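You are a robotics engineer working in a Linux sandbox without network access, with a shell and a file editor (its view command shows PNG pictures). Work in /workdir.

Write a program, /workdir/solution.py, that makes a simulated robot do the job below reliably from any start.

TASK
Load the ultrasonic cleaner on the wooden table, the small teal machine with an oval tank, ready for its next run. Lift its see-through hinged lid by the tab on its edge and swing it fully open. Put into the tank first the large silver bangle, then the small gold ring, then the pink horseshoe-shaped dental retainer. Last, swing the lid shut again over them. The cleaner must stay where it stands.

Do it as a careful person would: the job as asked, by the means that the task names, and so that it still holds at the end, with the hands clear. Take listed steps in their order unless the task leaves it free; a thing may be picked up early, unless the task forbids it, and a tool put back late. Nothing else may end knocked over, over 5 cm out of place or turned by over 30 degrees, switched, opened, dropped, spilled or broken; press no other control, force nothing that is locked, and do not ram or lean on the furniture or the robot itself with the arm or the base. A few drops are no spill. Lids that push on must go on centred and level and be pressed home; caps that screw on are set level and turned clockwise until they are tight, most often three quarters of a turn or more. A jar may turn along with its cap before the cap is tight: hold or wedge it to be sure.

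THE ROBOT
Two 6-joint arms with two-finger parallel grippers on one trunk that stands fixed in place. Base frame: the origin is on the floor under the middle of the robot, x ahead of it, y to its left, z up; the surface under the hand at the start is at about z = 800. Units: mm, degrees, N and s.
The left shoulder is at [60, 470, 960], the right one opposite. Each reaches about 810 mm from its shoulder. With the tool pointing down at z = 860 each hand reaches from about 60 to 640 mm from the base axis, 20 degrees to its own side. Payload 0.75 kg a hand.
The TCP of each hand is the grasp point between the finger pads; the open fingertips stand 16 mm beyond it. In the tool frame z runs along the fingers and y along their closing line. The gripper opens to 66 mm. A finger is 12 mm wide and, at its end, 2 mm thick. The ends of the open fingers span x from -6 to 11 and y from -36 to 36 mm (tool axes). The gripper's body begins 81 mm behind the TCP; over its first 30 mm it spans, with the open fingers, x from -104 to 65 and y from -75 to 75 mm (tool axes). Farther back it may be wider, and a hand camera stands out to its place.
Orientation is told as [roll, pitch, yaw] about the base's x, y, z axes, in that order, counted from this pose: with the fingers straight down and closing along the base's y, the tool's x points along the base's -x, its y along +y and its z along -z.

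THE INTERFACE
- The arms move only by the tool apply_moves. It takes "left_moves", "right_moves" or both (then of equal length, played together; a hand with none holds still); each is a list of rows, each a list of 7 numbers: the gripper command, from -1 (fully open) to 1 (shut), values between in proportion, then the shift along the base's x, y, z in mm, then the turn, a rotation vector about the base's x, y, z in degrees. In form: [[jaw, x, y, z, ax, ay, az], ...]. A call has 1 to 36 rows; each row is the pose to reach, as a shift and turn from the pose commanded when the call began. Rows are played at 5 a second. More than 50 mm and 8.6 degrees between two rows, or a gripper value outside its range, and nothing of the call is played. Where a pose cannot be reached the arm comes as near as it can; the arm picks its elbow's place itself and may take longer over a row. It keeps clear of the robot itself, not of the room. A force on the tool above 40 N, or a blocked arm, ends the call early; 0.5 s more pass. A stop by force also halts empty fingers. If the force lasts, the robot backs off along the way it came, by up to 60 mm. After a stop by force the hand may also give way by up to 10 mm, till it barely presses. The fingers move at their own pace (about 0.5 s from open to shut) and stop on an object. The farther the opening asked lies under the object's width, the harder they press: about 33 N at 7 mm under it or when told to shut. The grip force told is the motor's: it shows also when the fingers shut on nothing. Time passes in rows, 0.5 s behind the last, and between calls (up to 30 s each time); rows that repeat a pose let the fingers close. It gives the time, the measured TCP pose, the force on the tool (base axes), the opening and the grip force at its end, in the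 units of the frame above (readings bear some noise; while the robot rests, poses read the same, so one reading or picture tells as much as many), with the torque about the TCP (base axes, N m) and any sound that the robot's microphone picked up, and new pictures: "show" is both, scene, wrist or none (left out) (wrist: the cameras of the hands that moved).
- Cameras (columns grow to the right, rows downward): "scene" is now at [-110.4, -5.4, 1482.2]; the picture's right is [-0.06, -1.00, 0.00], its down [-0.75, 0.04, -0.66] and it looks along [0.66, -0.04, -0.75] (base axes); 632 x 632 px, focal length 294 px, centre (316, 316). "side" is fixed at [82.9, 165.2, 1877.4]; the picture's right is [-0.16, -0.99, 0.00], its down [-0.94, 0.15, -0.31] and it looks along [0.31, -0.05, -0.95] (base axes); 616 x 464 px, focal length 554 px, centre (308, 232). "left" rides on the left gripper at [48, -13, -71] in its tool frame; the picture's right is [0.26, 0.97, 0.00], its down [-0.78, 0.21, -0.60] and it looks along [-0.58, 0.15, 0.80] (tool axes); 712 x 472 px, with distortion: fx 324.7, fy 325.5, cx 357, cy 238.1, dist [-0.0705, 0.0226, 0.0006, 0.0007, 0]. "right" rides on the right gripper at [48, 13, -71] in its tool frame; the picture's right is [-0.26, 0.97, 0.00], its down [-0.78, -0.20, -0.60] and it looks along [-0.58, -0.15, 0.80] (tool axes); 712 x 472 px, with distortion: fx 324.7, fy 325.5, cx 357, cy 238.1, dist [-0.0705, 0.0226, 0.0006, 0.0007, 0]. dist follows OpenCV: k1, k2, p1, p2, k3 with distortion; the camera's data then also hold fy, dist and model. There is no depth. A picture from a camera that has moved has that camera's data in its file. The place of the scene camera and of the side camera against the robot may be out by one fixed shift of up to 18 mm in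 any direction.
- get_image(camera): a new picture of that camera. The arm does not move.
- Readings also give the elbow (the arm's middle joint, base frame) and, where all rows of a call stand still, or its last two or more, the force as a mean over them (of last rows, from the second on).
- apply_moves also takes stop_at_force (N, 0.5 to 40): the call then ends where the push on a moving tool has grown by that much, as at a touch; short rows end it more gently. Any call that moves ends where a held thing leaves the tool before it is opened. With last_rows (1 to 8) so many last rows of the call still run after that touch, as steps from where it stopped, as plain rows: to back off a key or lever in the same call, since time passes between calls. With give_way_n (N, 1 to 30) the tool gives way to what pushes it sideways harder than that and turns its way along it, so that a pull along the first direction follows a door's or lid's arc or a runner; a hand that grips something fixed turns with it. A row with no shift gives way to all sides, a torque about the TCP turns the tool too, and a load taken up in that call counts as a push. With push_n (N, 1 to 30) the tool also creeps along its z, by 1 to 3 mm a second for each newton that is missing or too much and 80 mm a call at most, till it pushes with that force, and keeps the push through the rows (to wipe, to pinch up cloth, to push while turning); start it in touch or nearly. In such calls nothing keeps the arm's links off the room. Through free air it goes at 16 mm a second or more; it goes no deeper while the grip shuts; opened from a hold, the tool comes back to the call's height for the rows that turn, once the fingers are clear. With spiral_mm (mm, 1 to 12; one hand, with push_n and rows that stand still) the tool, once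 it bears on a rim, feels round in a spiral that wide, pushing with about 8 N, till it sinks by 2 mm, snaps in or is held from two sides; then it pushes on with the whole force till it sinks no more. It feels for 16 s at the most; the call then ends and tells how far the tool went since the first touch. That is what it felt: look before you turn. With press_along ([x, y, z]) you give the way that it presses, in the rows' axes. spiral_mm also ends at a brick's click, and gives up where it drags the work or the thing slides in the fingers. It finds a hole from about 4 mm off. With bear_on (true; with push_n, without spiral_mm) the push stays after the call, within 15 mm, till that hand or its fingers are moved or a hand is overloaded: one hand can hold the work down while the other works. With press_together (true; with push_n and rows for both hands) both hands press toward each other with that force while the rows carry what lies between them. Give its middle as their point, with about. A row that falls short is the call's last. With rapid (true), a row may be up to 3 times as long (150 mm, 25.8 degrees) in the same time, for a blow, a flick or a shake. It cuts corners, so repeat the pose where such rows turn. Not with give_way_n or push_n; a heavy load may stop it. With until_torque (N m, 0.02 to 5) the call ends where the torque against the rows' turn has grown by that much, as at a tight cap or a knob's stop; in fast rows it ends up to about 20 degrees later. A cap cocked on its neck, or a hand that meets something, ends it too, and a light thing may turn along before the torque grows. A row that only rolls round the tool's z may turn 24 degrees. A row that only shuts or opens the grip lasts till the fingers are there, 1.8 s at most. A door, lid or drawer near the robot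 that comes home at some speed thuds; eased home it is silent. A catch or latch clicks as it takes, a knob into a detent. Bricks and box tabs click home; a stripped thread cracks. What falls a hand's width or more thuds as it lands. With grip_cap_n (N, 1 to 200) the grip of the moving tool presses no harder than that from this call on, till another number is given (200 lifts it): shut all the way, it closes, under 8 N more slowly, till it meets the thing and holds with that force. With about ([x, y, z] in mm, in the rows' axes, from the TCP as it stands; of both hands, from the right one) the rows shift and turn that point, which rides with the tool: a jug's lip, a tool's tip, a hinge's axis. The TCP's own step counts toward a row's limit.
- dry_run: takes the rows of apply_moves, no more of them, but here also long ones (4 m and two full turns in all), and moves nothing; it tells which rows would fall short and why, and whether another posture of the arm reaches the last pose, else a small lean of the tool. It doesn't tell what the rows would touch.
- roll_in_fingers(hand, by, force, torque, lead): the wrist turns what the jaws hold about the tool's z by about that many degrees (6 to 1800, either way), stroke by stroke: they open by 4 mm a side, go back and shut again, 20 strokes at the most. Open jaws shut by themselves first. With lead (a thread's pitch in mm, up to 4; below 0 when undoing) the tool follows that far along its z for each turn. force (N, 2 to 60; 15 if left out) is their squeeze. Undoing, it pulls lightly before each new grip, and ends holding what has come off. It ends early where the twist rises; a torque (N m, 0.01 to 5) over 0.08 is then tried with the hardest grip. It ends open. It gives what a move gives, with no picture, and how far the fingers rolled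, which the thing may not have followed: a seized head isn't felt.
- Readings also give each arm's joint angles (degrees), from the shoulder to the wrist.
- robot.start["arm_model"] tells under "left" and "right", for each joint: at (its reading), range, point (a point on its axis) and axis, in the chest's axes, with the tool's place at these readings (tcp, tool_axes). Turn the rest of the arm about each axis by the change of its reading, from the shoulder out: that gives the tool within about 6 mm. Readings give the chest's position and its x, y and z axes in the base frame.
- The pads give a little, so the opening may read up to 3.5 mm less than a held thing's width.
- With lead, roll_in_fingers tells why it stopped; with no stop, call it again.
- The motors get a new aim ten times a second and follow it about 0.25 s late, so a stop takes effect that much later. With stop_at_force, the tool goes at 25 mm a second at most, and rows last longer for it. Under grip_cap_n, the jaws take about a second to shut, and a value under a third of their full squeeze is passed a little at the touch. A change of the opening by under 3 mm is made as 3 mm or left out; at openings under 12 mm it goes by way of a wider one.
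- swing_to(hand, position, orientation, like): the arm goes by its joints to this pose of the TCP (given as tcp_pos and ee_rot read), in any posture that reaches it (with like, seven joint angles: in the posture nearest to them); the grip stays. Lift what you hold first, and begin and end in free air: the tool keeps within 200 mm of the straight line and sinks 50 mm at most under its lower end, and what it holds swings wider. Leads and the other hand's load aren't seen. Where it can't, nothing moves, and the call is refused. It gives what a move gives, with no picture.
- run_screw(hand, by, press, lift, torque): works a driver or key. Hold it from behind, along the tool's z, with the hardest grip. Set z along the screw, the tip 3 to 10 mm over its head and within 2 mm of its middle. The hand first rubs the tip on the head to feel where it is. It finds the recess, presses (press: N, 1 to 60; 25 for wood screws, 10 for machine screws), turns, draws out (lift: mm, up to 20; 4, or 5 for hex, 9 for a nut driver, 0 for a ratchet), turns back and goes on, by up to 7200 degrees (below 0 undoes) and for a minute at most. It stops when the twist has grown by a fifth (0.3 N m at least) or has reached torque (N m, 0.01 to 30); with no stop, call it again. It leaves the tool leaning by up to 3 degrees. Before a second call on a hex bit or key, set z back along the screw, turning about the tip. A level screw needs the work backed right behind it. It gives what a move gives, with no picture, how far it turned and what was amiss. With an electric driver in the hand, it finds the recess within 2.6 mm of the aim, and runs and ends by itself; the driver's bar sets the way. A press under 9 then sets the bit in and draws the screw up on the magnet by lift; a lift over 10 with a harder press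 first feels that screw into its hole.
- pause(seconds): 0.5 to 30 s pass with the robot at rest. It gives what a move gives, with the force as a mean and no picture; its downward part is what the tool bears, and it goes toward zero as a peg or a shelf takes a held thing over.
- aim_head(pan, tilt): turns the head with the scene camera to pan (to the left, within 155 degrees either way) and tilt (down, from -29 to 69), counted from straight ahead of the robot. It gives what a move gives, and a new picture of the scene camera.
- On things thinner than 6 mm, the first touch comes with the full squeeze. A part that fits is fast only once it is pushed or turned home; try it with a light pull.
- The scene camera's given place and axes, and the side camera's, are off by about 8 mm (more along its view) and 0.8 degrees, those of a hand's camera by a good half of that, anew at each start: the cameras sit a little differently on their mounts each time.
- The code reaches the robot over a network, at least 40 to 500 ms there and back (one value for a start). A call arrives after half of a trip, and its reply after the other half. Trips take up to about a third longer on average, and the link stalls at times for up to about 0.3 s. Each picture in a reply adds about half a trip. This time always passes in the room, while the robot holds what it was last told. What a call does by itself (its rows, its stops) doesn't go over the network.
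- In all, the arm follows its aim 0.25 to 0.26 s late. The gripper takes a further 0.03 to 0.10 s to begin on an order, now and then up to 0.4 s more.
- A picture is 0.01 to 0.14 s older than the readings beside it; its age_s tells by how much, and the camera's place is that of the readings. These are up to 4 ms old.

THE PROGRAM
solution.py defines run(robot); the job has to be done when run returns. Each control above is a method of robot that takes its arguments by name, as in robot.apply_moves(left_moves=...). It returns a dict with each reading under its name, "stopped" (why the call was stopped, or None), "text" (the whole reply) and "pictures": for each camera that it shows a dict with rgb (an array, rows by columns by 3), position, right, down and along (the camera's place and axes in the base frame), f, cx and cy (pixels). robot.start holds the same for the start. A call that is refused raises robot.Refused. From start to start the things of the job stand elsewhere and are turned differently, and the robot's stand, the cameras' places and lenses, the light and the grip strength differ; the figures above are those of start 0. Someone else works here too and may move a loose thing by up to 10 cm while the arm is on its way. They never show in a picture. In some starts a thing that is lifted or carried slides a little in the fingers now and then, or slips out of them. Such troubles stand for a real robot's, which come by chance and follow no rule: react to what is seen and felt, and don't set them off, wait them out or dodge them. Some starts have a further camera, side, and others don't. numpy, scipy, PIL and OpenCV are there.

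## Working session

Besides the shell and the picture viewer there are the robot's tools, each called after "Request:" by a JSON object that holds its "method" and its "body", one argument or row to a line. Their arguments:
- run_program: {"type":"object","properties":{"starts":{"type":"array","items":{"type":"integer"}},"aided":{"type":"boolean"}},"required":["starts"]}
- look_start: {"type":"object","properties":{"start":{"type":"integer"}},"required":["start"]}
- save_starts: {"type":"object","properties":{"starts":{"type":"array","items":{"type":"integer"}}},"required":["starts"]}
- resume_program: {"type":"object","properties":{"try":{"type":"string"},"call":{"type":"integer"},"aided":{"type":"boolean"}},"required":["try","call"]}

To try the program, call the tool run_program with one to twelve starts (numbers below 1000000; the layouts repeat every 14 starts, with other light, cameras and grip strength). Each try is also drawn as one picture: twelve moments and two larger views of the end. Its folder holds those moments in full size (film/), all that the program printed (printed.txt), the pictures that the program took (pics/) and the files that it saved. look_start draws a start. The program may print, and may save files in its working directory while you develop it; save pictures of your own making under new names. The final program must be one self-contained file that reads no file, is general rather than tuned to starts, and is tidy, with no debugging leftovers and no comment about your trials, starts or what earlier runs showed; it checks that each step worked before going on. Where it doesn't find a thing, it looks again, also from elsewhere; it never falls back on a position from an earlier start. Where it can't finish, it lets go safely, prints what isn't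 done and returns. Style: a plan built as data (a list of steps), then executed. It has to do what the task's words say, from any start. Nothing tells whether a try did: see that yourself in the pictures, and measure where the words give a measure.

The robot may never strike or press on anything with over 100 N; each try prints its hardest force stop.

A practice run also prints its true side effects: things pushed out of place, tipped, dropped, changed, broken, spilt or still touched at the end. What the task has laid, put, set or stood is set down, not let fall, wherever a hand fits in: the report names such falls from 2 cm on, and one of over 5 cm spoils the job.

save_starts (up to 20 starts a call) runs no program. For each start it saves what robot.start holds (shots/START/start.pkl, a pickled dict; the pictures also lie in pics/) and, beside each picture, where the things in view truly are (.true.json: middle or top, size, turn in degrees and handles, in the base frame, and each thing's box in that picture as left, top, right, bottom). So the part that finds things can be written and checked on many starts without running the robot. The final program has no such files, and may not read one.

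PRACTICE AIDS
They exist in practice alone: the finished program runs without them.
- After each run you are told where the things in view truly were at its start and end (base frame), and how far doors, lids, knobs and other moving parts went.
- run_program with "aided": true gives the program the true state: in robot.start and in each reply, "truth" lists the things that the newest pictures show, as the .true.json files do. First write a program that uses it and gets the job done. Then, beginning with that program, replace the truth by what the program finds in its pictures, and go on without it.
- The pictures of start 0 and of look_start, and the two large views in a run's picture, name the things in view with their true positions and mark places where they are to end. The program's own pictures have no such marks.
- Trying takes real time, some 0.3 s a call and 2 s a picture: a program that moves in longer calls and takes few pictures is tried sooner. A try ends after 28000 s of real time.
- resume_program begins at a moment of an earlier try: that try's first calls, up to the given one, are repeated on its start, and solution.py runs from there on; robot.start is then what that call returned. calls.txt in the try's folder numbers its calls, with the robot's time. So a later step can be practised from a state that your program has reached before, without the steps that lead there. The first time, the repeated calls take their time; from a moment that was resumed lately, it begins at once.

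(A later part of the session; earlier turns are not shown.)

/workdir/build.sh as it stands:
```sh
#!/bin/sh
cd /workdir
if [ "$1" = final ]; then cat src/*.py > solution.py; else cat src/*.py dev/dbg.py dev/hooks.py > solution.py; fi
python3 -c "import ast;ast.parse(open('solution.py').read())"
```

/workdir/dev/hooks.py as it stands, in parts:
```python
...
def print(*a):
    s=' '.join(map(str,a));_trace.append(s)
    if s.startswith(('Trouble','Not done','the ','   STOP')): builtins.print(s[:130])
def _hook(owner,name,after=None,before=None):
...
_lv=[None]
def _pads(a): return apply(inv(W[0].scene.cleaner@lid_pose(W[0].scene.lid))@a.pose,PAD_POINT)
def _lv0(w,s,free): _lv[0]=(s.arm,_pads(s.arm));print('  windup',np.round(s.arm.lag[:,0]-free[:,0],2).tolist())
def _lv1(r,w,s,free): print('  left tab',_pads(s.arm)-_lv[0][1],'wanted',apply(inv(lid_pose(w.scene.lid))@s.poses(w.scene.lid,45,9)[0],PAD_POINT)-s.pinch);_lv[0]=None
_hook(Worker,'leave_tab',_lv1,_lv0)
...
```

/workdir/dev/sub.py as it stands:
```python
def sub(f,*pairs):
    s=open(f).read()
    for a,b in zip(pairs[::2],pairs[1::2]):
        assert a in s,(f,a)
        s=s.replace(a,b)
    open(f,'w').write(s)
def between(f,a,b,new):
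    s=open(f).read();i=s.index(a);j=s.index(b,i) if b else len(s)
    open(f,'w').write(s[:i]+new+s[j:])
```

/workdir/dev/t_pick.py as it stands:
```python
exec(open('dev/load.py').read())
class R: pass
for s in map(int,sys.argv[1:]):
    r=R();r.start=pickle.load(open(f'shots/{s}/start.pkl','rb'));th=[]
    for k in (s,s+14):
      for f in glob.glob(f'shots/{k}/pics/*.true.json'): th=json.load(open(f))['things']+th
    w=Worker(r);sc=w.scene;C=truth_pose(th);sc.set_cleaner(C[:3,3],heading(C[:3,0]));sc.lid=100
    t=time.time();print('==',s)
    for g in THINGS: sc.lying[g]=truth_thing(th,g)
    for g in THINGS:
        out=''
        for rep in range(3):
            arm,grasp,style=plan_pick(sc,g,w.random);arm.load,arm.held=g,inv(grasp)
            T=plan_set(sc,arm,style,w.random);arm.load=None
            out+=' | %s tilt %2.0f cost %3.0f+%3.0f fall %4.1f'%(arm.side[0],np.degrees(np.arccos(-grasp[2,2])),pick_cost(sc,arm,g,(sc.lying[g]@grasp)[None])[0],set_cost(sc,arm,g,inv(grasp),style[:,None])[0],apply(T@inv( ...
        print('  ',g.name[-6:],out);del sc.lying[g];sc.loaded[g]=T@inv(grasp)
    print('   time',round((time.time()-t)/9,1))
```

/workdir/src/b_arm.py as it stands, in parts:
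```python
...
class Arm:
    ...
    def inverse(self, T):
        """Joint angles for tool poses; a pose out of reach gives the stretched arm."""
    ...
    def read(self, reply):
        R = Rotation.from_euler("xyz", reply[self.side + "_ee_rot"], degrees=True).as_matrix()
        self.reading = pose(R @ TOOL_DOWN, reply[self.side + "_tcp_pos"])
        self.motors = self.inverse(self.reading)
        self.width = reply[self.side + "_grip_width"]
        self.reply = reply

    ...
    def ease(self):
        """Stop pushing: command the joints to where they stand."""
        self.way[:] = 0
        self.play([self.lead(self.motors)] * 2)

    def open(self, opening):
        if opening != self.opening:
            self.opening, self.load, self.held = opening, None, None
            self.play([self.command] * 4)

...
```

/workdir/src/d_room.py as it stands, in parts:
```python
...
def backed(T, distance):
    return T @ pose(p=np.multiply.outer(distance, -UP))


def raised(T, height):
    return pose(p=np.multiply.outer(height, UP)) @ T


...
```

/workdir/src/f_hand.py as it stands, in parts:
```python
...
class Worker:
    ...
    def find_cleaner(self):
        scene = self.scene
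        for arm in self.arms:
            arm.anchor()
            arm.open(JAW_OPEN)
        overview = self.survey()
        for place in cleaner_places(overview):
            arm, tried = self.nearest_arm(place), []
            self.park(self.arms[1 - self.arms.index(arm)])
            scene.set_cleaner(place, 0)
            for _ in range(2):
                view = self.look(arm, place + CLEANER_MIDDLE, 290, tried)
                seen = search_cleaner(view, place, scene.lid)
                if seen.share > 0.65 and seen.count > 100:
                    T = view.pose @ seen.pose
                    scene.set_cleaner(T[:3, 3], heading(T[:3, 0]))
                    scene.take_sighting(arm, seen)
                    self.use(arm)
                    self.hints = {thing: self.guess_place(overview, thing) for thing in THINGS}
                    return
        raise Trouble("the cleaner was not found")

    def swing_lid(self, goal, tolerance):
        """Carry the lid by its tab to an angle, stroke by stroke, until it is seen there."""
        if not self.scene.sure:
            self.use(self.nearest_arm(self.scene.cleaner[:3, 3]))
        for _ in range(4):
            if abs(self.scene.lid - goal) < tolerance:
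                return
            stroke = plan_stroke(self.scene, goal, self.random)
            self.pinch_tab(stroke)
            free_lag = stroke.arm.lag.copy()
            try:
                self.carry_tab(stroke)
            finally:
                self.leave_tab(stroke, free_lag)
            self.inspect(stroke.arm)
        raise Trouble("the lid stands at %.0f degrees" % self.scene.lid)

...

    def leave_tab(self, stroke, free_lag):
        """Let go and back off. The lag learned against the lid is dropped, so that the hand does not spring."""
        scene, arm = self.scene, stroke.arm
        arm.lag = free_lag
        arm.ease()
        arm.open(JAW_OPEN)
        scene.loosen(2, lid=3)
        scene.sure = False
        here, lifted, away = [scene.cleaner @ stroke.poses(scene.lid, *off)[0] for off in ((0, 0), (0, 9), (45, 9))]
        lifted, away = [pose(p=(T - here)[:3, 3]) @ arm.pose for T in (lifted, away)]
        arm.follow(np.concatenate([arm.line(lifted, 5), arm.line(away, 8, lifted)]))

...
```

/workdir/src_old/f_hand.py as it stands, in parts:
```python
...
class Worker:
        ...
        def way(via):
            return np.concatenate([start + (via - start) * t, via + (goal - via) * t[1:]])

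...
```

```bash
cd /workdir && cat > /tmp/ed.py <<'EOF'
exec(open('dev/sub.py').read())
sub('src/f_hand.py',
'''            free_lag = stroke.arm.lag.copy()
''','','self.leave_tab(stroke, free_lag)','self.leave_tab(stroke)',
'''    def leave_tab(self, stroke, free_lag):
        """Let go and back off. The lag learned against the lid is dropped, so that the hand does not spring."""
        scene, arm = self.scene, stroke.arm
        arm.lag = free_lag
''','''    def leave_tab(self, stroke):
        scene, arm = self.scene, stroke.arm
''')
sub('src/b_arm.py','''        """Stop pushing: command the joints to where they stand."""
        self.way[:] = 0
''','''        """Stop pushing: command the joints to where they stand. The waist bears no weight, so it needs no bias."""
        self.way[:], self.lag[0, 0] = 0, 0
''')
sub('dev/hooks.py',"def _lv0(w,s,free): _lv[0]=(s.arm,_pads(s.arm));print('  windup',np.round(s.arm.lag[:,0]-free[:,0],2).tolist())",
"def _lv0(w,s): _lv[0]=(s.arm,_pads(s.arm));print('  windup',np.round(s.arm.lag[:,0],2).tolist())",'def _lv1(r,w,s,free)','def _lv1(r,w,s)')
open('dev/hooks.py','a').write("_hook(Worker,'pinch_tab',lambda r,w,s:print('  free lag',np.round(s.arm.lag[:,0],2).tolist()))\n")
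sub('dev/t_pick.py',"out+=' | %s tilt","el=[arm.inverse(raised(sc.lying[g]@grasp,np.array([0,45.])))[:,2].min(),arm.inverse(sc.cleaner@backed(T,np.array([0,50,100.])))[:,2].min()];out+=' | el %2.0f %2.0f'%tuple(el)\n            out+=' %s tilt",'range(3)','range(2)')
EOF
python3 /tmp/ed.py; export OMP_NUM_THREADS=1; (python3 dev/t_pick.py 0 1 2 3 4 5 6 > /tmp/p1a.txt &  python3 dev/t_pick.py 7 8 9 10 11 12 13 > /tmp/p1b.txt; wait); cat /tmp/p1a.txt /tmp/p1b.txt | grep -v time
```

```text
== 0
   bangle  | el 107 32 r tilt  2 cost   1+ 26 fall  2.8 | el 109 52 r tilt 13 cost   7+ 21 fall  0.2
   d ring  | el 91 53 r tilt 26 cost  16+ 34 fall  3.4 | el 63 49 r tilt 26 cost  17+ 38 fall  4.4
   tainer  | el 73 32 l tilt  9 cost  12+ 32 fall  3.5 | el 71 33 l tilt  1 cost  17+ 33 fall  2.7
== 1
   bangle  | el 99 39 r tilt 17 cost   9+ 25 fall  0.8 | el 99 32 r tilt 12 cost   6+ 28 fall  2.2
   d ring  | el 113 37 r tilt 26 cost  23+ 26 fall  3.5 | el 97 33 r tilt 26 cost  15+ 28 fall  2.1
   tainer  | el 120 37 l tilt 17 cost  13+ 73 fall  5.2 | el 86 26 l tilt 24 cost  14+ 76 fall  7.0
== 2
   bangle  | el 112 32 r tilt 20 cost  10+ 39 fall  3.0 | el 97 32 r tilt 22 cost  11+ 47 fall  5.0
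   d ring  | el 55 41 r tilt 26 cost  23+ 29 fall  0.8 | el 77 43 r tilt 26 cost  23+ 31 fall  1.2
   tainer  | el 68 47 l tilt  8 cost  23+ 41 fall  6.1 | el 74 46 l tilt  5 cost   3+ 36 fall  2.6
== 3
   bangle  | el 107 28 r tilt  0 cost   0+ 55 fall  8.3 | el 104 26 r tilt  1 cost   0+ 54 fall  8.0
   d ring  | el 113 37 r tilt 26 cost  18+ 38 fall  5.6 | el 112 38 r tilt 26 cost  17+ 63 fall  3.8
   tainer  | el 97 34 l tilt 18 cost  11+ 39 fall  4.0 | el 101 41 l tilt 15 cost  10+ 41 fall  6.3
== 4
   bangle  | el 95 32 r tilt  4 cost   2+ 34 fall  5.8 | el 100 40 r tilt 15 cost   7+ 40 fall  5.6
   d ring  | el 54 34 r tilt 26 cost  15+ 32 fall  2.5 | el 52 41 r tilt 26 cost  21+ 26 fall  3.3
   tainer  | el 104 61 l tilt  0 cost   5+ 29 fall  3.0 | el 106 60 l tilt  1 cost   9+ 31 fall  2.5
== 5
   bangle  | el 83 32 r tilt  6 cost   3+ 16 fall  0.6 | el 92 32 r tilt  7 cost   6+ 16 fall  0.5
   d ring  | el 56 55 r tilt 26 cost  17+ 22 fall  2.3 | el 89 39 r tilt 26 cost  17+ 28 fall  3.6
   tainer  | el 61 38 l tilt  0 cost   7+ 33 fall  6.2 | el 62 35 l tilt  0 cost  12+ 67 fall  6.3
== 6
   bangle  | el 50 29 r tilt 23 cost  14+ 75 fall  7.1 | el 91 24 r tilt 28 cost  25+ 91 fall  7.9
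   d ring  | el 85 33 r tilt 26 cost  24+ 66 fall  5.9 | el 90 27 r tilt 26 cost  23+ 68 fall  2.7
   tainer  | el 79 32 l tilt 22 cost  32+ 86 fall  9.8 | el 74 46 l tilt 16 cost  49+ 78 fall  7.7
== 7
   bangle  | el 84 31 r tilt  4 cost   5+ 65 fall  9.5 | el 62 27 r tilt  2 cost   4+ 76 fall  7.3
   d ring  | el 52 41 r tilt 26 cost  23+ 53 fall  6.2 | el 51 41 r tilt 26 cost  29+ 46 fall  5.7
   tainer  | el 69 50 l tilt  1 cost   6+ 64 fall  6.6 | el 72 33 l tilt  8 cost   4+ 61 fall  6.6
== 8
   bangle  | el 54 29 r tilt 23 cost  13+ 83 fall  8.5 | el 49 26 r tilt 20 cost  11+ 76 fall  8.6
   d ring  | el 51 42 r tilt 26 cost  19+ 58 fall  3.3 | el 78 36 r tilt 26 cost  23+ 66 fall  7.4
   tainer  | el 100 35 l tilt  7 cost  17+ 74 fall  8.8 | el 108 40 l tilt  1 cost  18+ 49 fall  7.9
== 9
   bangle  | el 91 25 r tilt 14 cost   7+ 64 fall  7.7 | el 102 37 r tilt 12 cost   6+ 62 fall  7.7
   d ring  | el 52 40 r tilt 26 cost  28+ 47 fall  5.7 | el 64 30 r tilt 26 cost  16+ 47 fall  2.6
   tainer  | el 111 48 l tilt 20 cost  15+ 71 fall  6.4 | el 108 46 l tilt 16 cost  19+ 32 fall  6.6
== 10
   bangle  | el 64 36 r tilt 14 cost   7+ 49 fall  7.8 | el 72 39 r tilt 15 cost   8+ 42 fall  5.5
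   d ring  | el 75 42 r tilt 26 cost  17+ 38 fall  2.4 | el 94 43 r tilt 26 cost  21+ 43 fall  2.0
   tainer  | el 108 34 l tilt  7 cost  22+ 50 fall  6.9 | el 114 33 l tilt 21 cost  11+ 64 fall  7.2
== 11
   bangle  | el 94 27 r tilt  5 cost   2+ 63 fall  8.9 | el 96 27 r tilt 13 cost   6+ 72 fall  8.2
   d ring  | el 93 33 r tilt 26 cost  17+ 58 fall  7.0 | el 95 38 r tilt 26 cost  17+ 46 fall  7.0
   tainer  | el 83 32 l tilt  9 cost   8+ 32 fall  3.0 | el 80 32 l tilt  2 cost   4+ 46 fall  7.2
== 12
   bangle  | el 99 32 r tilt  6 cost   3+ 16 fall  1.1 | el 97 33 r tilt  5 cost   2+ 15 fall  0.4
   d ring  | el 86 39 r tilt 26 cost  22+ 23 fall  2.8 | el 54 56 r tilt 26 cost  17+ 20 fall  2.7
   tainer  | el 94 46 l tilt  5 cost  15+ 25 fall  1.8 | el 92 52 l tilt  0 cost  18+ 32 fall  3.6
== 13
   bangle  | el 100 33 r tilt 11 cost   6+ 21 fall  0.3 | el 106 33 r tilt  4 cost  12+ 27 fall  4.3
   d ring  | el 61 42 r tilt 26 cost  16+ 38 fall  4.8 | el 95 44 r tilt 26 cost  23+ 21 fall  2.2
   tainer  | el 40 32 l tilt  8 cost  15+ 24 fall  3.2 | el 30 35 l tilt  6 cost  15+ 40 fall  1.6
```

```bash
cd /workdir && ./build.sh
```

```text
(no output)
```

Request:
{"method": "run_program", "body": {
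  "starts": [2003,2004,2007,2008,2009,2010,2011,2012,2014,2015],
  "aided": true
}}

```text
start 2003: the program ran to its end; ended at 451 s after 173 calls; force stops 0; side effects: none; picture: runs/056_start2003/film.png
truly, at the start (base frame, mm): ultrasonic cleaner lid middle [511.0, -34.0, 914.0], turned to -0.0 degrees (shut 0.0, open 100.0); silver bangle middle [311.0, -177.0, 803.0], turned 178.0 degrees; ultrasonic cleaner middle [498.0, -34.0, 855.0], turned -90.0 degrees; gold ring middle [373.0, -177.0, 802.0], turned 90.0 degrees; dental retainer middle [347.0, 196.0, 805.0], turned -60.0 degrees; ultrasonic start button middle [433.0, -79.0, 859.0], slid to -0.0 (shut 0.0, open 4.0)
truly, at the end (base frame, mm): ultrasonic cleaner lid middle [511.0, -33.0, 914.0], turned to -0.0 degrees (shut 0.0, open 100.0); silver bangle middle [513.0, -4.0, 863.0], turned 134.0 degrees; ultrasonic cleaner middle [499.0, -34.0, 855.0], turned -89.0 degrees; gold ring middle [513.0, -8.0, 862.0], turned -56.0 degrees; dental retainer middle [526.0, -69.0, 865.0], turned -36.0 degrees
truly, parts that move: ultrasonic cleaner lid turns from 0 (shut) to 100 (open) degrees: -0 at the start, -0 to 100 on the way, -0 at the end; ultrasonic start button slides from 0 (shut) to 4 (open) mm: -0 at the start, -0 to -0 on the way, -0 at the end

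start 2004: the program ran to its end; ended at 418 s after 164 calls; force stops 0; side effects: none; picture: runs/056_start2004/film.png
truly, at the start (base frame, mm): ultrasonic cleaner lid middle [467.0, 48.0, 914.0], turned to -0.0 degrees (shut 0.0, open 100.0); silver bangle middle [328.0, -210.0, 803.0], turned -174.0 degrees; ultrasonic cleaner middle [454.0, 47.0, 855.0], turned -85.0 degrees; gold ring middle [492.0, -87.0, 802.0], turned -147.0 degrees; dental retainer middle [487.0, 220.0, 805.0], turned -54.0 degrees; ultrasonic start button middle [394.0, -4.0, 859.0], slid to -0.0 (shut 0.0, open 4.0)
truly, at the end (base frame, mm): ultrasonic cleaner lid middle [467.0, 47.0, 914.0], turned to -0.0 degrees (shut 0.0, open 100.0); silver bangle middle [475.0, 76.0, 863.0], turned 60.0 degrees; ultrasonic cleaner middle [454.0, 46.0, 855.0], turned -85.0 degrees; gold ring middle [474.0, 69.0, 862.0], turned -121.0 degrees; dental retainer middle [470.0, 7.0, 865.0], turned 69.0 degrees
truly, parts that move: ultrasonic cleaner lid turns from 0 (shut) to 100 (open) degrees: -0 at the start, -0 to 100 on the way, -0 at the end; ultrasonic start button slides from 0 (shut) to 4 (open) mm: -0 at the start, -0 to -0 on the way, -0 at the end

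start 2007: the program ran to its end; ended at 401 s after 167 calls; force stops 0; side effects: none; picture: runs/056_start2007/film.png
truly, at the start (base frame, mm): ultrasonic cleaner lid middle [430.0, -8.0, 915.0], turned to -0.0 degrees (shut 0.0, open 100.0); silver bangle middle [426.0, -211.0, 803.0], turned -58.0 degrees; ultrasonic cleaner middle [431.0, -21.0, 856.0], turned 4.0 degrees; gold ring middle [509.0, -165.0, 802.0], turned -107.0 degrees; dental retainer middle [524.0, 224.0, 805.0], turned -74.0 degrees; ultrasonic start button middle [480.0, -83.0, 860.0], slid to -0.0 (shut 0.0, open 4.0)
truly, at the end (base frame, mm): ultrasonic cleaner lid middle [432.0, -9.0, 915.0], turned to -0.0 degrees (shut 0.0, open 100.0); silver bangle middle [400.0, -5.0, 864.0], turned 161.0 degrees; ultrasonic cleaner middle [433.0, -22.0, 856.0], turned 4.0 degrees; gold ring middle [406.0, -8.0, 863.0], turned -167.0 degrees; dental retainer middle [453.0, -16.0, 866.0], turned -103.0 degrees
truly, parts that move: ultrasonic cleaner lid turns from 0 (shut) to 100 (open) degrees: -0 at the start, -0 to 100 on the way, -0 at the end; ultrasonic start button slides from 0 (shut) to 4 (open) mm: -0 at the start, -0 to -0 on the way, -0 at the end

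start 2008: the program ran to its end; ended at 486 s after 206 calls; force stops 1, the hardest at 40 N; side effects: none; picture: runs/056_start2008/film.png
truly, at the start (base frame, mm): ultrasonic cleaner lid middle [496.0, 64.0, 915.0], turned to -0.0 degrees (shut 0.0, open 100.0); silver bangle middle [531.0, -194.0, 803.0], turned -53.0 degrees; ultrasonic cleaner middle [497.0, 51.0, 856.0], turned -1.0 degrees; gold ring middle [442.0, -73.0, 802.0], turned -171.0 degrees; dental retainer middle [573.0, 205.0, 805.0], turned -53.0 degrees; ultrasonic start button middle [540.0, -15.0, 861.0], slid to -0.0 (shut 0.0, open 4.0)
truly, at the end (base frame, mm): ultrasonic cleaner lid middle [496.0, 64.0, 915.0], turned to -0.0 degrees (shut 0.0, open 100.0); silver bangle middle [482.0, 69.0, 864.0], turned -20.0 degrees; ultrasonic cleaner middle [496.0, 51.0, 856.0], turned -1.0 degrees; gold ring middle [477.0, 74.0, 863.0], turned 134.0 degrees; dental retainer middle [530.0, 54.0, 866.0], turned -111.0 degrees
truly, parts that move: ultrasonic cleaner lid turns from 0 (shut) to 100 (open) degrees: -0 at the start, -0 to 100 on the way, -0 at the end; ultrasonic start button slides from 0 (shut) to 4 (open) mm: -0 at the start, -0 to -0 on the way, -0 at the end
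   STOP stopped in row 3 (right hand): the force on the tool passed its limit at 40 N (the readings are from after the stop); the 
Trouble: there is no clear way for the left arm

start 2009: the program ran to its end; ended at 392 s after 165 calls; force stops 0; side effects: none; picture: runs/056_start2009/film.png
truly, at the start (base frame, mm): ultrasonic cleaner lid middle [463.0, 47.0, 914.0], turned to -0.0 degrees (shut 0.0, open 100.0); silver bangle middle [462.0, -159.0, 803.0], turned 78.0 degrees; ultrasonic cleaner middle [455.0, 57.0, 855.0], turned -141.0 degrees; gold ring middle [616.0, -234.0, 802.0], turned -66.0 degrees; dental retainer middle [522.0, 263.0, 805.0], turned -81.0 degrees; ultrasonic start button middle [379.0, 79.0, 859.0], slid to -0.0 (shut 0.0, open 4.0)
truly, at the end (base frame, mm): ultrasonic cleaner lid middle [463.0, 47.0, 914.0], turned to -0.0 degrees (shut 0.0, open 100.0); silver bangle middle [442.0, 37.0, 863.0], turned 156.0 degrees; ultrasonic cleaner middle [455.0, 57.0, 855.0], turned -142.0 degrees; gold ring middle [439.0, 32.0, 862.0], turned -62.0 degrees; dental retainer middle [484.0, 65.0, 865.0], turned -59.0 degrees
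truly, parts that move: ultrasonic cleaner lid turns from 0 (shut) to 100 (open) degrees: -0 at the start, -0 to 100 on the way, -0 at the end; ultrasonic start button slides from 0 (shut) to 4 (open) mm: -0 at the start, -0 to -0 on the way, -0 at the end

start 2010: the program ran to its end; ended at 515 s after 200 calls; force stops 1, the hardest at 40 N; side effects: none; picture: runs/056_start2010/film.png
truly, at the start (base frame, mm): ultrasonic cleaner lid middle [473.0, 20.0, 914.0], turned to -0.0 degrees (shut 0.0, open 100.0); silver bangle middle [493.0, -149.0, 803.0], turned -139.0 degrees; ultrasonic cleaner middle [486.0, 19.0, 855.0], turned 88.0 degrees; gold ring middle [584.0, -231.0, 802.0], turned 45.0 degrees; dental retainer middle [367.0, 203.0, 805.0], turned -9.0 degrees; ultrasonic cleaner plug middle [389.0, 132.0, 821.0], turned 0.0 degrees; ultrasonic cleaner cord middle [367.0, 50.0, 824.0]; ultrasonic start button middle [553.0, 62.0, 859.0], slid to -0.0 (shut 0.0, open 4.0)
truly, at the end (base frame, mm): ultrasonic cleaner lid middle [471.0, 18.0, 914.0], turned to -0.0 degrees (shut 0.0, open 100.0); silver bangle middle [476.0, -9.0, 863.0], turned 120.0 degrees; ultrasonic cleaner middle [484.0, 17.0, 855.0], turned 85.0 degrees; gold ring middle [468.0, -2.0, 862.0], turned -56.0 degrees; dental retainer middle [480.0, 50.0, 865.0], turned -168.0 degrees
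truly, parts that move: ultrasonic cleaner lid turns from 0 (shut) to 100 (open) degrees: -0 at the start, -0 to 100 on the way, -0 at the end; ultrasonic start button slides from 0 (shut) to 4 (open) mm: -0 at the start, -0 to -0 on the way, -0 at the end
   STOP stopped in row 4 (right hand): the force on the tool passed its limit at 40 N (the readings are from after the stop); the 
Trouble: the right hand did not get to its place

start 2011: the program ran to its end; ended at 372 s after 165 calls; force stops 0; side effects: none; picture: runs/056_start2011/film.png
truly, at the start (base frame, mm): ultrasonic cleaner lid middle [391.0, 108.0, 915.0], turned to -0.0 degrees (shut 0.0, open 100.0); silver bangle middle [370.0, -189.0, 803.0], turned -120.0 degrees; ultrasonic cleaner middle [392.0, 96.0, 856.0], turned 1.0 degrees; gold ring middle [576.0, -116.0, 802.0], turned 82.0 degrees; dental retainer middle [398.0, 239.0, 805.0], turned -56.0 degrees; ultrasonic start button middle [438.0, 32.0, 859.0], slid to -0.0 (shut 0.0, open 4.0); ultrasonic cleaner plug middle [471.0, 240.0, 821.0], turned 0.0 degrees; ultrasonic cleaner cord middle [473.0, 157.0, 812.0]
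truly, at the end (base frame, mm): ultrasonic cleaner lid middle [391.0, 109.0, 915.0], turned to 0.0 degrees (shut 0.0, open 100.0); silver bangle middle [355.0, 117.0, 864.0], turned -170.0 degrees; ultrasonic cleaner middle [392.0, 96.0, 856.0], turned 1.0 degrees; gold ring middle [364.0, 119.0, 863.0], turned 112.0 degrees; dental retainer middle [432.0, 114.0, 866.0], turned 134.0 degrees; ultrasonic cleaner plug middle [476.0, 241.0, 821.0], turned -3.0 degrees
truly, parts that move: ultrasonic cleaner lid turns from 0 (shut) to 100 (open) degrees: -0 at the start, -0 to 99.9 on the way, 0 at the end; ultrasonic start button slides from 0 (shut) to 4 (open) mm: -0 at the start, -0 to -0 on the way, -0 at the end

start 2012: the program ran to its end; ended at 585 s after 215 calls; force stops 0; side effects: none; picture: runs/056_start2012/film.png
truly, at the start (base frame, mm): ultrasonic cleaner lid middle [475.0, 36.0, 917.0], turned to -0.0 degrees (shut 0.0, open 100.0); silver bangle middle [418.0, -160.0, 803.0], turned -102.0 degrees; ultrasonic cleaner middle [475.0, 26.0, 857.0], turned 4.0 degrees; gold ring middle [540.0, -236.0, 802.0], turned -33.0 degrees; dental retainer middle [378.0, 203.0, 805.0], turned -22.0 degrees; ultrasonic start button middle [524.0, -37.0, 858.0], slid to -0.0 (shut 0.0, open 4.0)
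truly, at the end (base frame, mm): ultrasonic cleaner lid middle [477.0, 35.0, 917.0], turned to -0.0 degrees (shut 0.0, open 100.0); silver bangle middle [455.0, 48.0, 867.0], turned 130.0 degrees; ultrasonic cleaner middle [477.0, 25.0, 857.0], turned 3.0 degrees; gold ring middle [445.0, 44.0, 865.0], turned -38.0 degrees; dental retainer middle [511.0, 28.0, 867.0], turned -118.0 degrees
truly, parts that move: ultrasonic cleaner lid turns from 0 (shut) to 100 (open) degrees: -0 at the start, -0 to 96.5 on the way, -0 at the end; ultrasonic start button slides from 0 (shut) to 4 (open) mm: -0 at the start, -0 to -0 on the way, -0 at the end

start 2014: the program ran to its end; ended at 375 s after 165 calls; force stops 0; side effects: none; picture: runs/056_start2014/film.png
truly, at the start (base frame, mm): ultrasonic cleaner lid middle [379.0, 17.0, 914.0], turned to -0.0 degrees (shut 0.0, open 100.0); silver bangle middle [379.0, -221.0, 803.0], turned 179.0 degrees; ultrasonic cleaner middle [366.0, 15.0, 855.0], turned -84.0 degrees; gold ring middle [523.0, -162.0, 802.0], turned -33.0 degrees; dental retainer middle [410.0, 182.0, 805.0], turned -34.0 degrees; ultrasonic start button middle [307.0, -37.0, 859.0], slid to -0.0 (shut 0.0, open 4.0)
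truly, at the end (base frame, mm): ultrasonic cleaner lid middle [377.0, 16.0, 914.0], turned to -0.0 degrees (shut 0.0, open 100.0); silver bangle middle [376.0, 45.0, 863.0], turned 44.0 degrees; ultrasonic cleaner middle [364.0, 15.0, 855.0], turned -84.0 degrees; gold ring middle [375.0, 41.0, 862.0], turned -33.0 degrees; dental retainer middle [387.0, -25.0, 865.0], turned 67.0 degrees
truly, parts that move: ultrasonic cleaner lid turns from 0 (shut) to 100 (open) degrees: -0 at the start, -0 to 98.3 on the way, -0 at the end; ultrasonic start button slides from 0 (shut) to 4 (open) mm: -0 at the start, -0 to -0 on the way, -0 at the end

start 2015: the program ran to its end; ended at 363 s after 156 calls; force stops 0; side effects: none; picture: runs/056_start2015/film.png
truly, at the start (base frame, mm): ultrasonic cleaner lid middle [396.0, 44.0, 915.0], turned to -0.0 degrees (shut 0.0, open 100.0); silver bangle middle [365.0, -262.0, 803.0], turned -19.0 degrees; ultrasonic cleaner middle [397.0, 32.0, 856.0], turned 3.0 degrees; gold ring middle [477.0, -269.0, 802.0], turned 52.0 degrees; dental retainer middle [620.0, 234.0, 805.0], turned 30.0 degrees; ultrasonic start button middle [446.0, -30.0, 859.0], slid to -0.0 (shut 0.0, open 4.0); ultrasonic cleaner plug middle [473.0, 178.0, 821.0], turned 1.0 degrees; ultrasonic cleaner cord middle [475.0, 95.0, 812.0]
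truly, at the end (base frame, mm): ultrasonic cleaner lid middle [396.0, 45.0, 915.0], turned to -0.0 degrees (shut 0.0, open 100.0); silver bangle middle [362.0, 47.0, 864.0], turned -141.0 degrees; ultrasonic cleaner middle [397.0, 33.0, 856.0], turned 3.0 degrees; gold ring middle [409.0, 68.0, 863.0], turned -12.0 degrees; dental retainer middle [432.0, 41.0, 866.0], turned 3.0 degrees
truly, parts that move: ultrasonic cleaner lid turns from 0 (shut) to 100 (open) degrees: -0 at the start, -0 to 100 on the way, -0 at the end; ultrasonic start button slides from 0 (shut) to 4 (open) mm: -0 at the start, -0 to -0 on the way, -0 at the end
```

```bash
cd /workdir; grep -n -B22 -A22 "STOP" runs/056_start2008/trace.txt | cut -c1-900 | grep -v "^[0-9]*- \[" ; grep -n -B25 -A12 "Trouble" runs/056_start2008/trace.txt | cut -c1-190
```

```text
62-  #15 find silver bangle reach 60 score 0.43 at [ 534.8 -191.6  800. ] yaw 0 ('err', array([3.8, 2.4]))
63-  grip 6.1 [0.6, 0.2, 0.4] 27.6
64-t=222 set [-15.2  14.3  71.6] width 6.1
65-  #16 near right share 0.72 n 192 clear 110 lid 99.9 [-1.2  2.5  1.5] [-0.3 -0.4  0.5] (100.0, [497.0, 52.0, 856.0], -2.0, 1)
66-  #17 near right share 0.67 n 143 clear 100 lid 100.1 [-0.2  0.3  0.1] [-0.8  0.3  0.2] (100.0, [497.0, 52.0, 856.0], -2.0, 1)
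67-  release width 6.1
68-  lowered [0.1 1.9 6.4]
69-  #18 near right share 0.82 n 292 clear 111 lid 99.4 [-0.4  0.3 -0.1] [-0.1 -0.6 -0.3] (100.0, [497.0, 52.0, 856.0], -2.0, 1)
70-  #18 find silver bangle reach 95 score 0.53 at [485.4  66.5 859.4] yaw -3 ('err', array([ 1.4, -3.5]))
71-Done: put the silver bangle into the tank
72-  #19 find gold ring reach 200 score 0.93 at [447.2 -74.1 800. ] yaw 0 ('err', array([ 5.2, -1.1]))
73-t=249 pick gold ring right tilt 26 cost 23 + 59 dark 54
74-  #20 find gold ring reach 130 score 0.80 at [446.2 -74.5 800. ] yaw 0 ('err', array([ 4.2, -1.5]))
75-  #21 find gold ring reach 60 score 0.70 at [446.4 -74.6 800. ] yaw 0 ('err', array([ 4.4, -1.6]))
76-  touched -0.8 [ 0.3  1.1 -1. ] heights [ 5.6  3.8  0.4 -1.  -1. ] fz [4.9 5.3 5.  7.8 6.7] f [-13.2  -9.    6.7]
77-  #22 find gold ring reach 60 score 0.51 at [447.7 -73.6 800. ] yaw 0 ('err', array([ 5.7, -0.6]))
78-  grip 3.4 [8.8, 4.2, 0.1] 20.2
79-t=277 set [-19.5  23.1  63.4] width 3.4
80-  #23 near right share 0.87 n 162 clear 100 lid 99.5 [0.2 0.7 0.4] [ 0.1 -0.4 -0.3] (100.0, [497.0, 52.0, 856.0], -2.0, 1)
81-  #24 near right share 0.78 n 185 clear 100 lid 99.8 [-0.2 -0.2  0.3] [ 0.1 -0.3 -0.3] (100.0, [497.0, 52.0, 856.0], -2.0, 1)
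82-  release width 3.4
83-  lowered [0.3 0.2 0.6]
84:   STOP stopped in row 3 (right hand): the force on the tool passed its limit at 40 N (the readings are from after the stop); the commanded pose is now the measured one time_s: 294.8 left_tcp_pos: [305.0, 473.1, 1167.2] left_ee_rot: [1.1, -5.3, -2.1] left_wrist_force: [0.5, 0.4, 0.6] left_ft_torque: [-0.01, -0.04, 0.02] left_grip_width: 65.7 left_gripper_force: 0.0 left_joint angles: [0.0, -21.5, 0.0, 90.9, -0.9, 105.3, -2.4] left_elbow: [5.9, 470.0, 1261.0] right_tcp_pos: [479.6, 61.4, 889.4] right_ee_rot: [-9.3, -26.3, 62.2] right_wrist_force: [-21.5, -26.7, -2.6] right_ft_torque: [0.3, -0.3, 0.02] right_grip_width: 14.4 right_gripper_force: 0.1 right_joint angles: [53.3, 57.8, 0.0, 32.9, -6.0, 62.2, -5.3] right_elbow: [231.0, -241.2, 1070.0] right joints allow a turn about the tool's z of: [180.0, -170.0] chest position: [-0.0, -0.2, 960.1] chest axes: [
85-   path [[53.6 61.8 27.2 -7.9 62.8 -3.1]
100-   now [53.8 57.8 33.  -7.9 60.8 -2.9]
101-  #25 near right share 0.59 n 35 clear 010 lid 99.6 [-1.5  0.   1.5] [-0.5 -0.2  0.2] (100.0, [495.0, 51.0, 856.0], -1.0, 1)
102-  #25 find gold ring reach 95 score 0.69 at [481.3  70.8 859.5] yaw -3 ('err', array([ 5.3, -3.2]))
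103-Done: put the gold ring into the tank
104-  #26 find dental retainer reach 200 score 0.67 at [564.5 194.3 800. ] yaw -53 ('err', array([ 3.4, -1.6]))
105-t=320 pick dental retainer left tilt 5 cost 29 + 75 dark 382
106-  #27 find dental retainer reach 130 score 0.78 at [563.8 194.3 800. ] yaw -54 ('err', array([ 2.7, -1.7]))
87- [53.8 57.5 33.  -8.1 61.3 -2.7]
88- [53.9 55.7 35.3 -8.1 60.9 -2.6]
89- [54.  54.  37.3 -8.2 60.5 -2.4]
90- [54.1 52.4 39.1 -8.2 60.4 -2.3]
91- [54.1 50.9 40.7 -8.2 60.3 -2.2]
92- [54.2 49.4 42.2 -8.3 60.2 -2.1]
93- [54.3 48.  43.5 -8.3 60.3 -2. ]
94- [54.4 46.7 44.7 -8.3 60.4 -1.9]
95- [54.5 45.4 45.8 -8.3 60.6 -1.8]
96- [54.6 44.1 46.8 -8.4 60.8 -1.8]
97- [54.7 42.9 47.8 -8.4 61.  -1.7]
98- [54.7 42.2 48.3 -8.4 61.2 -1.7]
99- [54.8 41.8 48.6 -8.4 61.4 -1.7]] 
100-   now [53.8 57.8 33.  -7.9 60.8 -2.9]
101-  #25 near right share 0.59 n 35 clear 010 lid 99.6 [-1.5  0.   1.5] [-0.5 -0.2  0.2] (100.0, [495.0, 51.0, 856.0], -1.0, 1)
102-  #25 find gold ring reach 95 score 0.69 at [481.3  70.8 859.5] yaw -3 ('err', array([ 5.3, -3.2]))
103-Done: put the gold ring into the tank
104-  #26 find dental retainer reach 200 score 0.67 at [564.5 194.3 800. ] yaw -53 ('err', array([ 3.4, -1.6]))
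105-t=320 pick dental retainer left tilt 5 cost 29 + 75 dark 382
106-  #27 find dental retainer reach 130 score 0.78 at [563.8 194.3 800. ] yaw -54 ('err', array([ 2.7, -1.7]))
107-  #28 find dental retainer reach 60 score 0.64 at [565.9 193.4 800. ] yaw -40 ('err', array([ 4.8, -2.6]))
108-  touched 1.1 [-0.2  0.4  1.2] heights [3.8 1.1 1.  1. ] fz [ 4.7  5.6 11.1  8. ] f [-26.8  12.4   8. ]
109-  #29 find dental retainer reach 60 score 0.61 at [566.7 193.2 800. ] yaw -45 ('err', array([ 5.7, -2.8]))
110-  grip 10.3 [19.2, -10.3, 1.0] 18.0
111-t=346 set [39.2  8.  73.5] width 10.3
112:Trouble: there is no clear way for the left arm
113-  #30 near left share 0.64 n 174 clear 110 lid 101.8 [-2.6 -1.5 -3. ] [0.4 0.1 1.1] (100.0, [495.0, 51.0, 856.0], -1.0, 1)
114-  #30 ANYHOW left share 0.64 n 174 clear 110 lid 101.8 [-2.6 -1.5 -3. ] [0.4 0.1 1.1] (100.0, [495.0, 51.0, 856.0], -1.0, 1)
115-  #31 near left share 0.60 n 221 clear 110 lid 100.6 [-0.9 -0.5  2.5] [ 0.2 -0.1  0.4] (100.0, [495.0, 51.0, 856.0], -1.0, 1)
116-  #31 ANYHOW left share 0.60 n 221 clear 110 lid 100.6 [-0.9 -0.5  2.5] [ 0.2 -0.1  0.4] (100.0, [495.0, 51.0, 856.0], -1.0, 1)
117-  inspected: lid 100.0 +- 0.2 [503.1  51.1 799.5] -2.5
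118-t=369 set [34.9  6.3 72.5] width 10.3
119-  #32 near left share 0.88 n 113 clear 100 lid 100.0 [-0.1 -1.  -0.5] [0.6 0.6 0.6] (100.0, [495.0, 51.0, 856.0], -1.0, 1)
120-  #33 near left share 0.91 n 75 clear 000 lid 100.0 [ 0.  -0.5  0.6] [-0.   0.3  0.3] (100.0, [495.0, 51.0, 856.0], -1.0, 1)
121-  release width 10.3
122-  lowered [ 0.9 -0.5 -0.2]
123-  #34 near left share 0.94 n 114 clear 100 lid 100.0 [ 0.3 -0.5 -0.8] [0.2 0.3 0.5] (100.0, [495.0, 51.0, 856.0], -1.0, 1)
124-  #34 find dental retainer reach 95 score 0.65 at [521.9  60.  860.1] yaw -109 ('err', array([5.9, 0.6]))
```

```bash
cd /workdir && grep -n -B8 -A22 "STOP" runs/056_start2010/trace.txt | cut -c1-900;  grep -v "near\|ANYHOW" runs/056_start2012/trace.txt | cut -c1-170 | head -75
```

```text
65-t=255 pick gold ring right tilt 26 cost 23 + 38 dark 32
66-  #19 find gold ring reach 130 score 0.87 at [ 586.1 -224.6  800. ] yaw 0 ('err', array([2.1, 6.4]))
67-  #20 find gold ring reach 60 score 0.82 at [ 586.  -224.7  800. ] yaw 0 ('err', array([2. , 6.3]))
68-  touched 2.1 [1.5 0.5 1.6] heights [4.1 2.3 2.1 2. ] fz [5.3 4.4 8.7 9.3] f [-20.   -8.1   9.3]
69-  #21 find gold ring reach 60 score 0.51 at [ 584.8 -226.5  800. ] yaw 0 ('err', array([0.8, 4.5]))
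70-  grip 3.8 [-2.6, -0.4, 0.1] 20.5
71-t=281 set [-27.1  -1.4  65.7] width 3.8
72-  #22 near right share 0.76 n 167 clear 110 lid 98.0 [ 4.1  1.4 -1.6] [0.8 2.3 1. ] (100.0, [481.0, 15.0, 855.0], 87.0, 0)
73:   STOP stopped in row 4 (right hand): the force on the tool passed its limit at 40 N (the readings are from after the stop); the commanded pose is now the measured one time_s: 296.4 left_tcp_pos: [313.4, 481.3, 1169.2] left_ee_rot: [3.5, -7.7, -0.2] left_wrist_force: [0.8, -0.6, -0.1] left_ft_torque: [0.01, 0.0, -0.02] left_grip_width: 65.6 left_gripper_force: 0.1 left_joint angles: [0.2, -21.3, 0.0, 90.7, -3.6, 103.0, -0.8] left_elbow: [5.8, 470.0, 1261.0] right_tcp_pos: [465.9, -20.5, 965.0] right_ee_rot: [-11.1, -12.1, 89.6] right_wrist_force: [7.1, 7.2, 4.5] right_ft_torque: [-0.09, 0.27, 0.06] right_grip_width: 3.8 right_gripper_force: 19.9 right_joint angles: [48.1, 43.7, 0.0, 42.3, -0.5, 77.7, -40.3] right_elbow: [226.9, -284.1, 1135.9] right joints allow a turn about the tool's z of: [210.0, -130.0] chest position: [0.0, 0.0, 959.9] chest axes: [[1
74-   path [[ 48.   43.1  43.1   0.4  77.4 -41.8]
75- [ 48.1  43.8  43.3   0.2  77.1 -41.3]
76- [ 48.2  44.7  43.5   0.1  76.8 -40.9]
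77- [ 48.3  45.2  43.5  -0.   76.6 -40.7]
78- [ 48.4  45.6  43.5  -0.1  76.6 -40.5]] 
79-   now [ 47.8  43.1  43.    0.7  76.9 -42.9]
80-   reach left inf [ -3.8   0.9 -29.4]
81-Trouble: the right hand did not get to its place
82-  #23 near right share 0.63 n 175 clear 100 lid 99.3 [-4.1 -1.5 -3.3] [-0.  -0.  -0.4] (97.1, [481.0, 15.0, 855.0], 87.0, 0)
83-  #23 ANYHOW right share 0.63 n 175 clear 100 lid 99.3 [-4.1 -1.5 -3.3] [-0.  -0.  -0.4] (97.1, [481.0, 15.0, 855.0], 87.0, 0)
84-  #24 near right share 0.58 n 212 clear 100 lid 97.8 [1.5 0.  2.1] [-0.8  0.2 -1.4] (97.1, [481.0, 15.0, 855.0], 87.0, 0)
85-  #24 ANYHOW right share 0.58 n 212 clear 100 lid 97.8 [1.5 0.  2.1] [-0.8  0.2 -1.4] (97.1, [481.0, 15.0, 855.0], 87.0, 0)
86-  inspected: lid 99.9 +- 0.3 [483.3  19.8 799.8] 87.4
87-t=320 set [-27.2  12.2  71.4] width 3.8
88-  #25 near right share 0.83 n 209 clear 110 lid 99.4 [-2.4  0.8 -2.2] [-0.5 -0.5  1. ] (97.1, [481.0, 15.0, 855.0], 87.0, 0)
89-  #26 near right share 0.82 n 127 clear 110 lid 99.1 [0.1 0.2 1.2] [ 1.4 -0.2  0.4] (97.1, [481.0, 15.0, 855.0], 87.0, 0)
90-  release width 3.5
91-  lowered [-0.2 -1.6 -1.7]
92-  #27 near right share 0.82 n 208 clear 110 lid 99.2 [-0.   0.2 -0.9] [-1.  -0.5  0.4] (97.1, [481.0, 15.0, 855.0], 87.0, 0)
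93-  #27 find gold ring reach 95 score 0.87 at [467.3  -1.1 859.5] yaw 87 ('err', array([1.3, 2.9]))
94-Done: put the gold ring into the tank
95-  #28 find dental retainer reach 200 score 0.79 at [362.9 190.1 800. ] yaw -8 ('err', array([-1.7,  1.9]))
  mount 0.98 [ 4.1 -5.9 -6.1]
  #0 search left share 0.84 n 287 clear 111 lid -0.1 [482.3  23.4 801.2] [ 4.  -1.7  3.7] (-0.0, [475.0, 26.0, 857.0], 4.0, 3)
  inspected: lid 0.0 +- 0.0 [474.9  22.9 800.6] 2.8
  #2 find silver bangle reach 340 score 0.72 at [ 425.4 -148.3  800. ] yaw 0 ('err', array([ 7.4, 11.7]))
  #2 find gold ring reach 340 score 0.81 at [ 547.6 -225.1  800. ] yaw 0 ('err', array([ 7.6, 10.9]))
  #2 find dental retainer reach 340 score 0.63 at [384.7 197.5 800. ] yaw -29 ('err', array([12.3,  8.5]))
Done: find the cleaner
t=61 stroke right 0->35 [35.  34.6 -0.4 -0. ] cost 7
  mount 1.00 [ 6.3  2.  -8.6]
  inspected: lid 0.0 +- 0.0 [480.7  26.3 800.6] 4.8
  grip 31.8 [-16.5, -10.4, -0.5] 19.9
  pinched [-1.  -2.4 -0.2]
  free lag [-0.01, -0.18, 0.11, -0.01, 0.01, -0.21]
    step el 5.6 (goal 9.4) radial 0.7 x 0.1 f [  0.2  -0.9 -11.6] (5.1, [476.0, 25.0, 857.0], 4.0, 3)
    step el 16.4 (goal 18.2) radial 0.0 x 0.7 f [ -1.4  -2.8 -11.5] (15.7, [476.0, 26.0, 857.0], 4.0, 3)
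    step el 26.0 (goal 26.9) radial 0.3 x 0.7 f [-24.3 -15.1  -6.3] (24.7, [476.0, 25.0, 857.0], 4.0, 3)
    step el 35.2 (goal 35.7) radial 0.4 x 0.8 f [-26.6 -18.1  -8.1] (33.4, [476.0, 26.0, 857.0], 4.0, 2)
    step el 36.7 (goal 35.7) radial 0.6 x 0.7 f [-18.3 -12.9  -6.4] (34.8, [476.0, 25.0, 857.0], 4.0, 3)
  carried to 36.0 width 31.5 pinch [  1.1 -51.2 114.6] miss [-0.7  0.4 -0.3]
  windup [-0.24, 0.21, 0.01, -0.42, -0.08, -0.55]
  sprang [ 0.2 -1.1  1.7]
  left tab [ -0.7 -54.7  20.4] wanted [ -0.  -51.4  15. ]
  inspected: lid 35.2 +- 0.3 [484.6  29.  801. ] 4.5
t=154 stroke left 35->100 [-45.5 -55.    0.1  -0. ] cost 15
  grip 31.8 [6.6, -5.0, 4.8] 19.4
  grip 31.8 [-1.4, 0.4, -2.1] 19.3
  pinched [ 0.5 -1.3  0.4]
  free lag [-0.01, 0.01, -0.24, -0.3, 0.12, 0.07]
    step el 44.1 (goal 45.3) radial -1.0 x -1.0 f [ 19.1 -19.9   1.3] (42.5, [476.0, 25.0, 857.0], 3.0, 2)
    step el 54.6 (goal 54.5) radial -1.0 x -0.6 f [ 19.  -18.    1.5] (52.6, [476.0, 25.0, 857.0], 3.0, 2)
    step el 63.4 (goal 63.8) radial -0.1 x -0.9 f [ 20.3 -16.5   3. ] (61.2, [476.0, 25.0, 857.0], 3.0, 2)
    step el 72.7 (goal 73.1) radial 1.7 x -0.7 f [ 15.1 -15.4   1. ] (70.1, [476.0, 25.0, 857.0], 3.0, 2)
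    step el 81.8 (goal 82.3) radial 3.2 x -0.9 f [ 16.8 -14.1   3.6] (78.6, [476.0, 26.0, 857.0], 3.0, 2)
    step el 91.2 (goal 91.6) radial 4.5 x -2.3 f [ 17.2 -12.6   2.1] (87.2, [476.0, 26.0, 857.0], 3.0, 2)
    step el 99.5 (goal 100.8) radial 4.2 x -2.3 f [ 14.8 -12.7   1.2] (95.1, [476.0, 26.0, 857.0], 3.0, 2)
    step el 100.7 (goal 101.8) radial 4.3 x -1.9 f [ 15.6 -12.1   3.1] (96.4, [476.0, 26.0, 857.0], 3.0, 2)
  carried to 99.9 width 31.8 pinch [ -0.4 -53.2 114.9] miss [ 1.9  0.1 -0.4]
  windup [0.21, 0.12, -0.25, -0.54, 0.15, 0.09]
  sprang [-0.  -0.5 -0.7]
  left tab [ -1.3 -46.5  30.8] wanted [ -0.  -40.8  31.9]
  inspected: lid 98.3 +- 0.4 [484.8  28.8 800.9] 4.1
Done: swing the lid fully open
  #13 find silver bangle reach 200 score 0.76 at [ 425.8 -156.6  800. ] yaw 0 ('err', array([7.8, 3.4]))
t=238 pick silver bangle right tilt 6 cost 3 + 52 dark 10
  #14 find silver bangle reach 130 score 0.72 at [ 426.  -156.1  800. ] yaw 0 ('err', array([8. , 3.9]))
  #15 find silver bangle reach 60 score 0.64 at [ 424.7 -156.   800. ] yaw 0 ('err', array([6.7, 4. ]))
  touched -1.7 [-1.3  0.6 -1.5] heights [245.3   3.6   1.4   0.1  -1.5  -1.6] fz [ 2.5  6.4  3.7  5.2  4.3 13.8] f [12.1 10.3 13.8]
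  #16 find silver bangle reach 60 score 0.54 at [ 423.5 -156.3  800. ] yaw 0 ('err', array([5.5, 3.7]))
  grip 7.0 [4.3, 3.7, 0.0] 24.7
t=274 set [-23.   24.3  70.6] width 7.0
  release width 7.0
  lowered [ 0.1 -1.  -3.5]
  #19 find silver bangle reach 95 score 0.64 at [460.9  48.1 862.7] yaw 4 ('err', array([5.9, 0.1]))
Done: put the silver bangle into the tank
  #20 find gold ring reach 200 score 0.70 at [ 547.8 -232.5  800. ] yaw 0 ('err', array([7.8, 3.5]))
t=303 pick gold ring right tilt 26 cost 20 + 38 dark 44
  #21 find gold ring reach 130 score 0.93 at [ 549.7 -233.3  800. ] yaw 0 ('err', array([9.7, 2.7]))
  #22 find gold ring reach 60 score 0.74 at [ 550.7 -234.2  800. ] yaw 0 ('err', array([10.7,  1.8]))
  touched -0.6 [-0.3  0.5 -0.8] heights [ 5.5  1.2 -0.6 -0.7 -0.5] fz [ 3.4  5.1  5.8 12.6 14.3] f [ 6.  -1.4 14.3]
  #23 find gold ring reach 60 score 0.47 at [ 550.2 -231.2  800. ] yaw 0 ('err', array([10.2,  4.8]))
  grip 3.1 [7.3, 2.3, 0.0] 21.2
t=332 set [-29.4  24.6  66. ] width 3.1
  release width 3.1
  lowered [-1.2 -0.7 -2.5]
  #26 find gold ring reach 95 score 0.88 at [452.9  48.5 862.6] yaw 4 ('err', array([7.9, 3.5]))
Done: put the gold ring into the tank
  #27 find dental retainer reach 200 score 0.76 at [377.7 190.6 800. ] yaw -21 ('err', array([5.3, 1.5]))
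t=375 pick dental retainer left tilt 13 cost 22 + 72 dark 304
  #28 find dental retainer reach 130 score 0.72 at [376.9 191.2 800. ] yaw -25 ('err', array([4.5, 2.1]))
  #29 find dental retainer reach 60 score 0.62 at [378.  191.6 800. ] yaw -15 ('err', array([5.6, 2.5]))
  touched 0.1 [0.1 0.1 0.1] heights [ 4.   0.9  0.  -0.1 -0.1] fz [ 4.5  5.3 12.  16.4 20.7] f [ 7.2 -2.8 20.7]
  #30 find dental retainer reach 60 score 0.61 at [378.  191.8 800. ] yaw -12 ('err', array([5.6, 2.7]))
  grip 10.5 [5.2, -2.3, 0.4] 17.7
t=404 set [33.8  7.4 75.9] width 10.5
  release width 10.5
```

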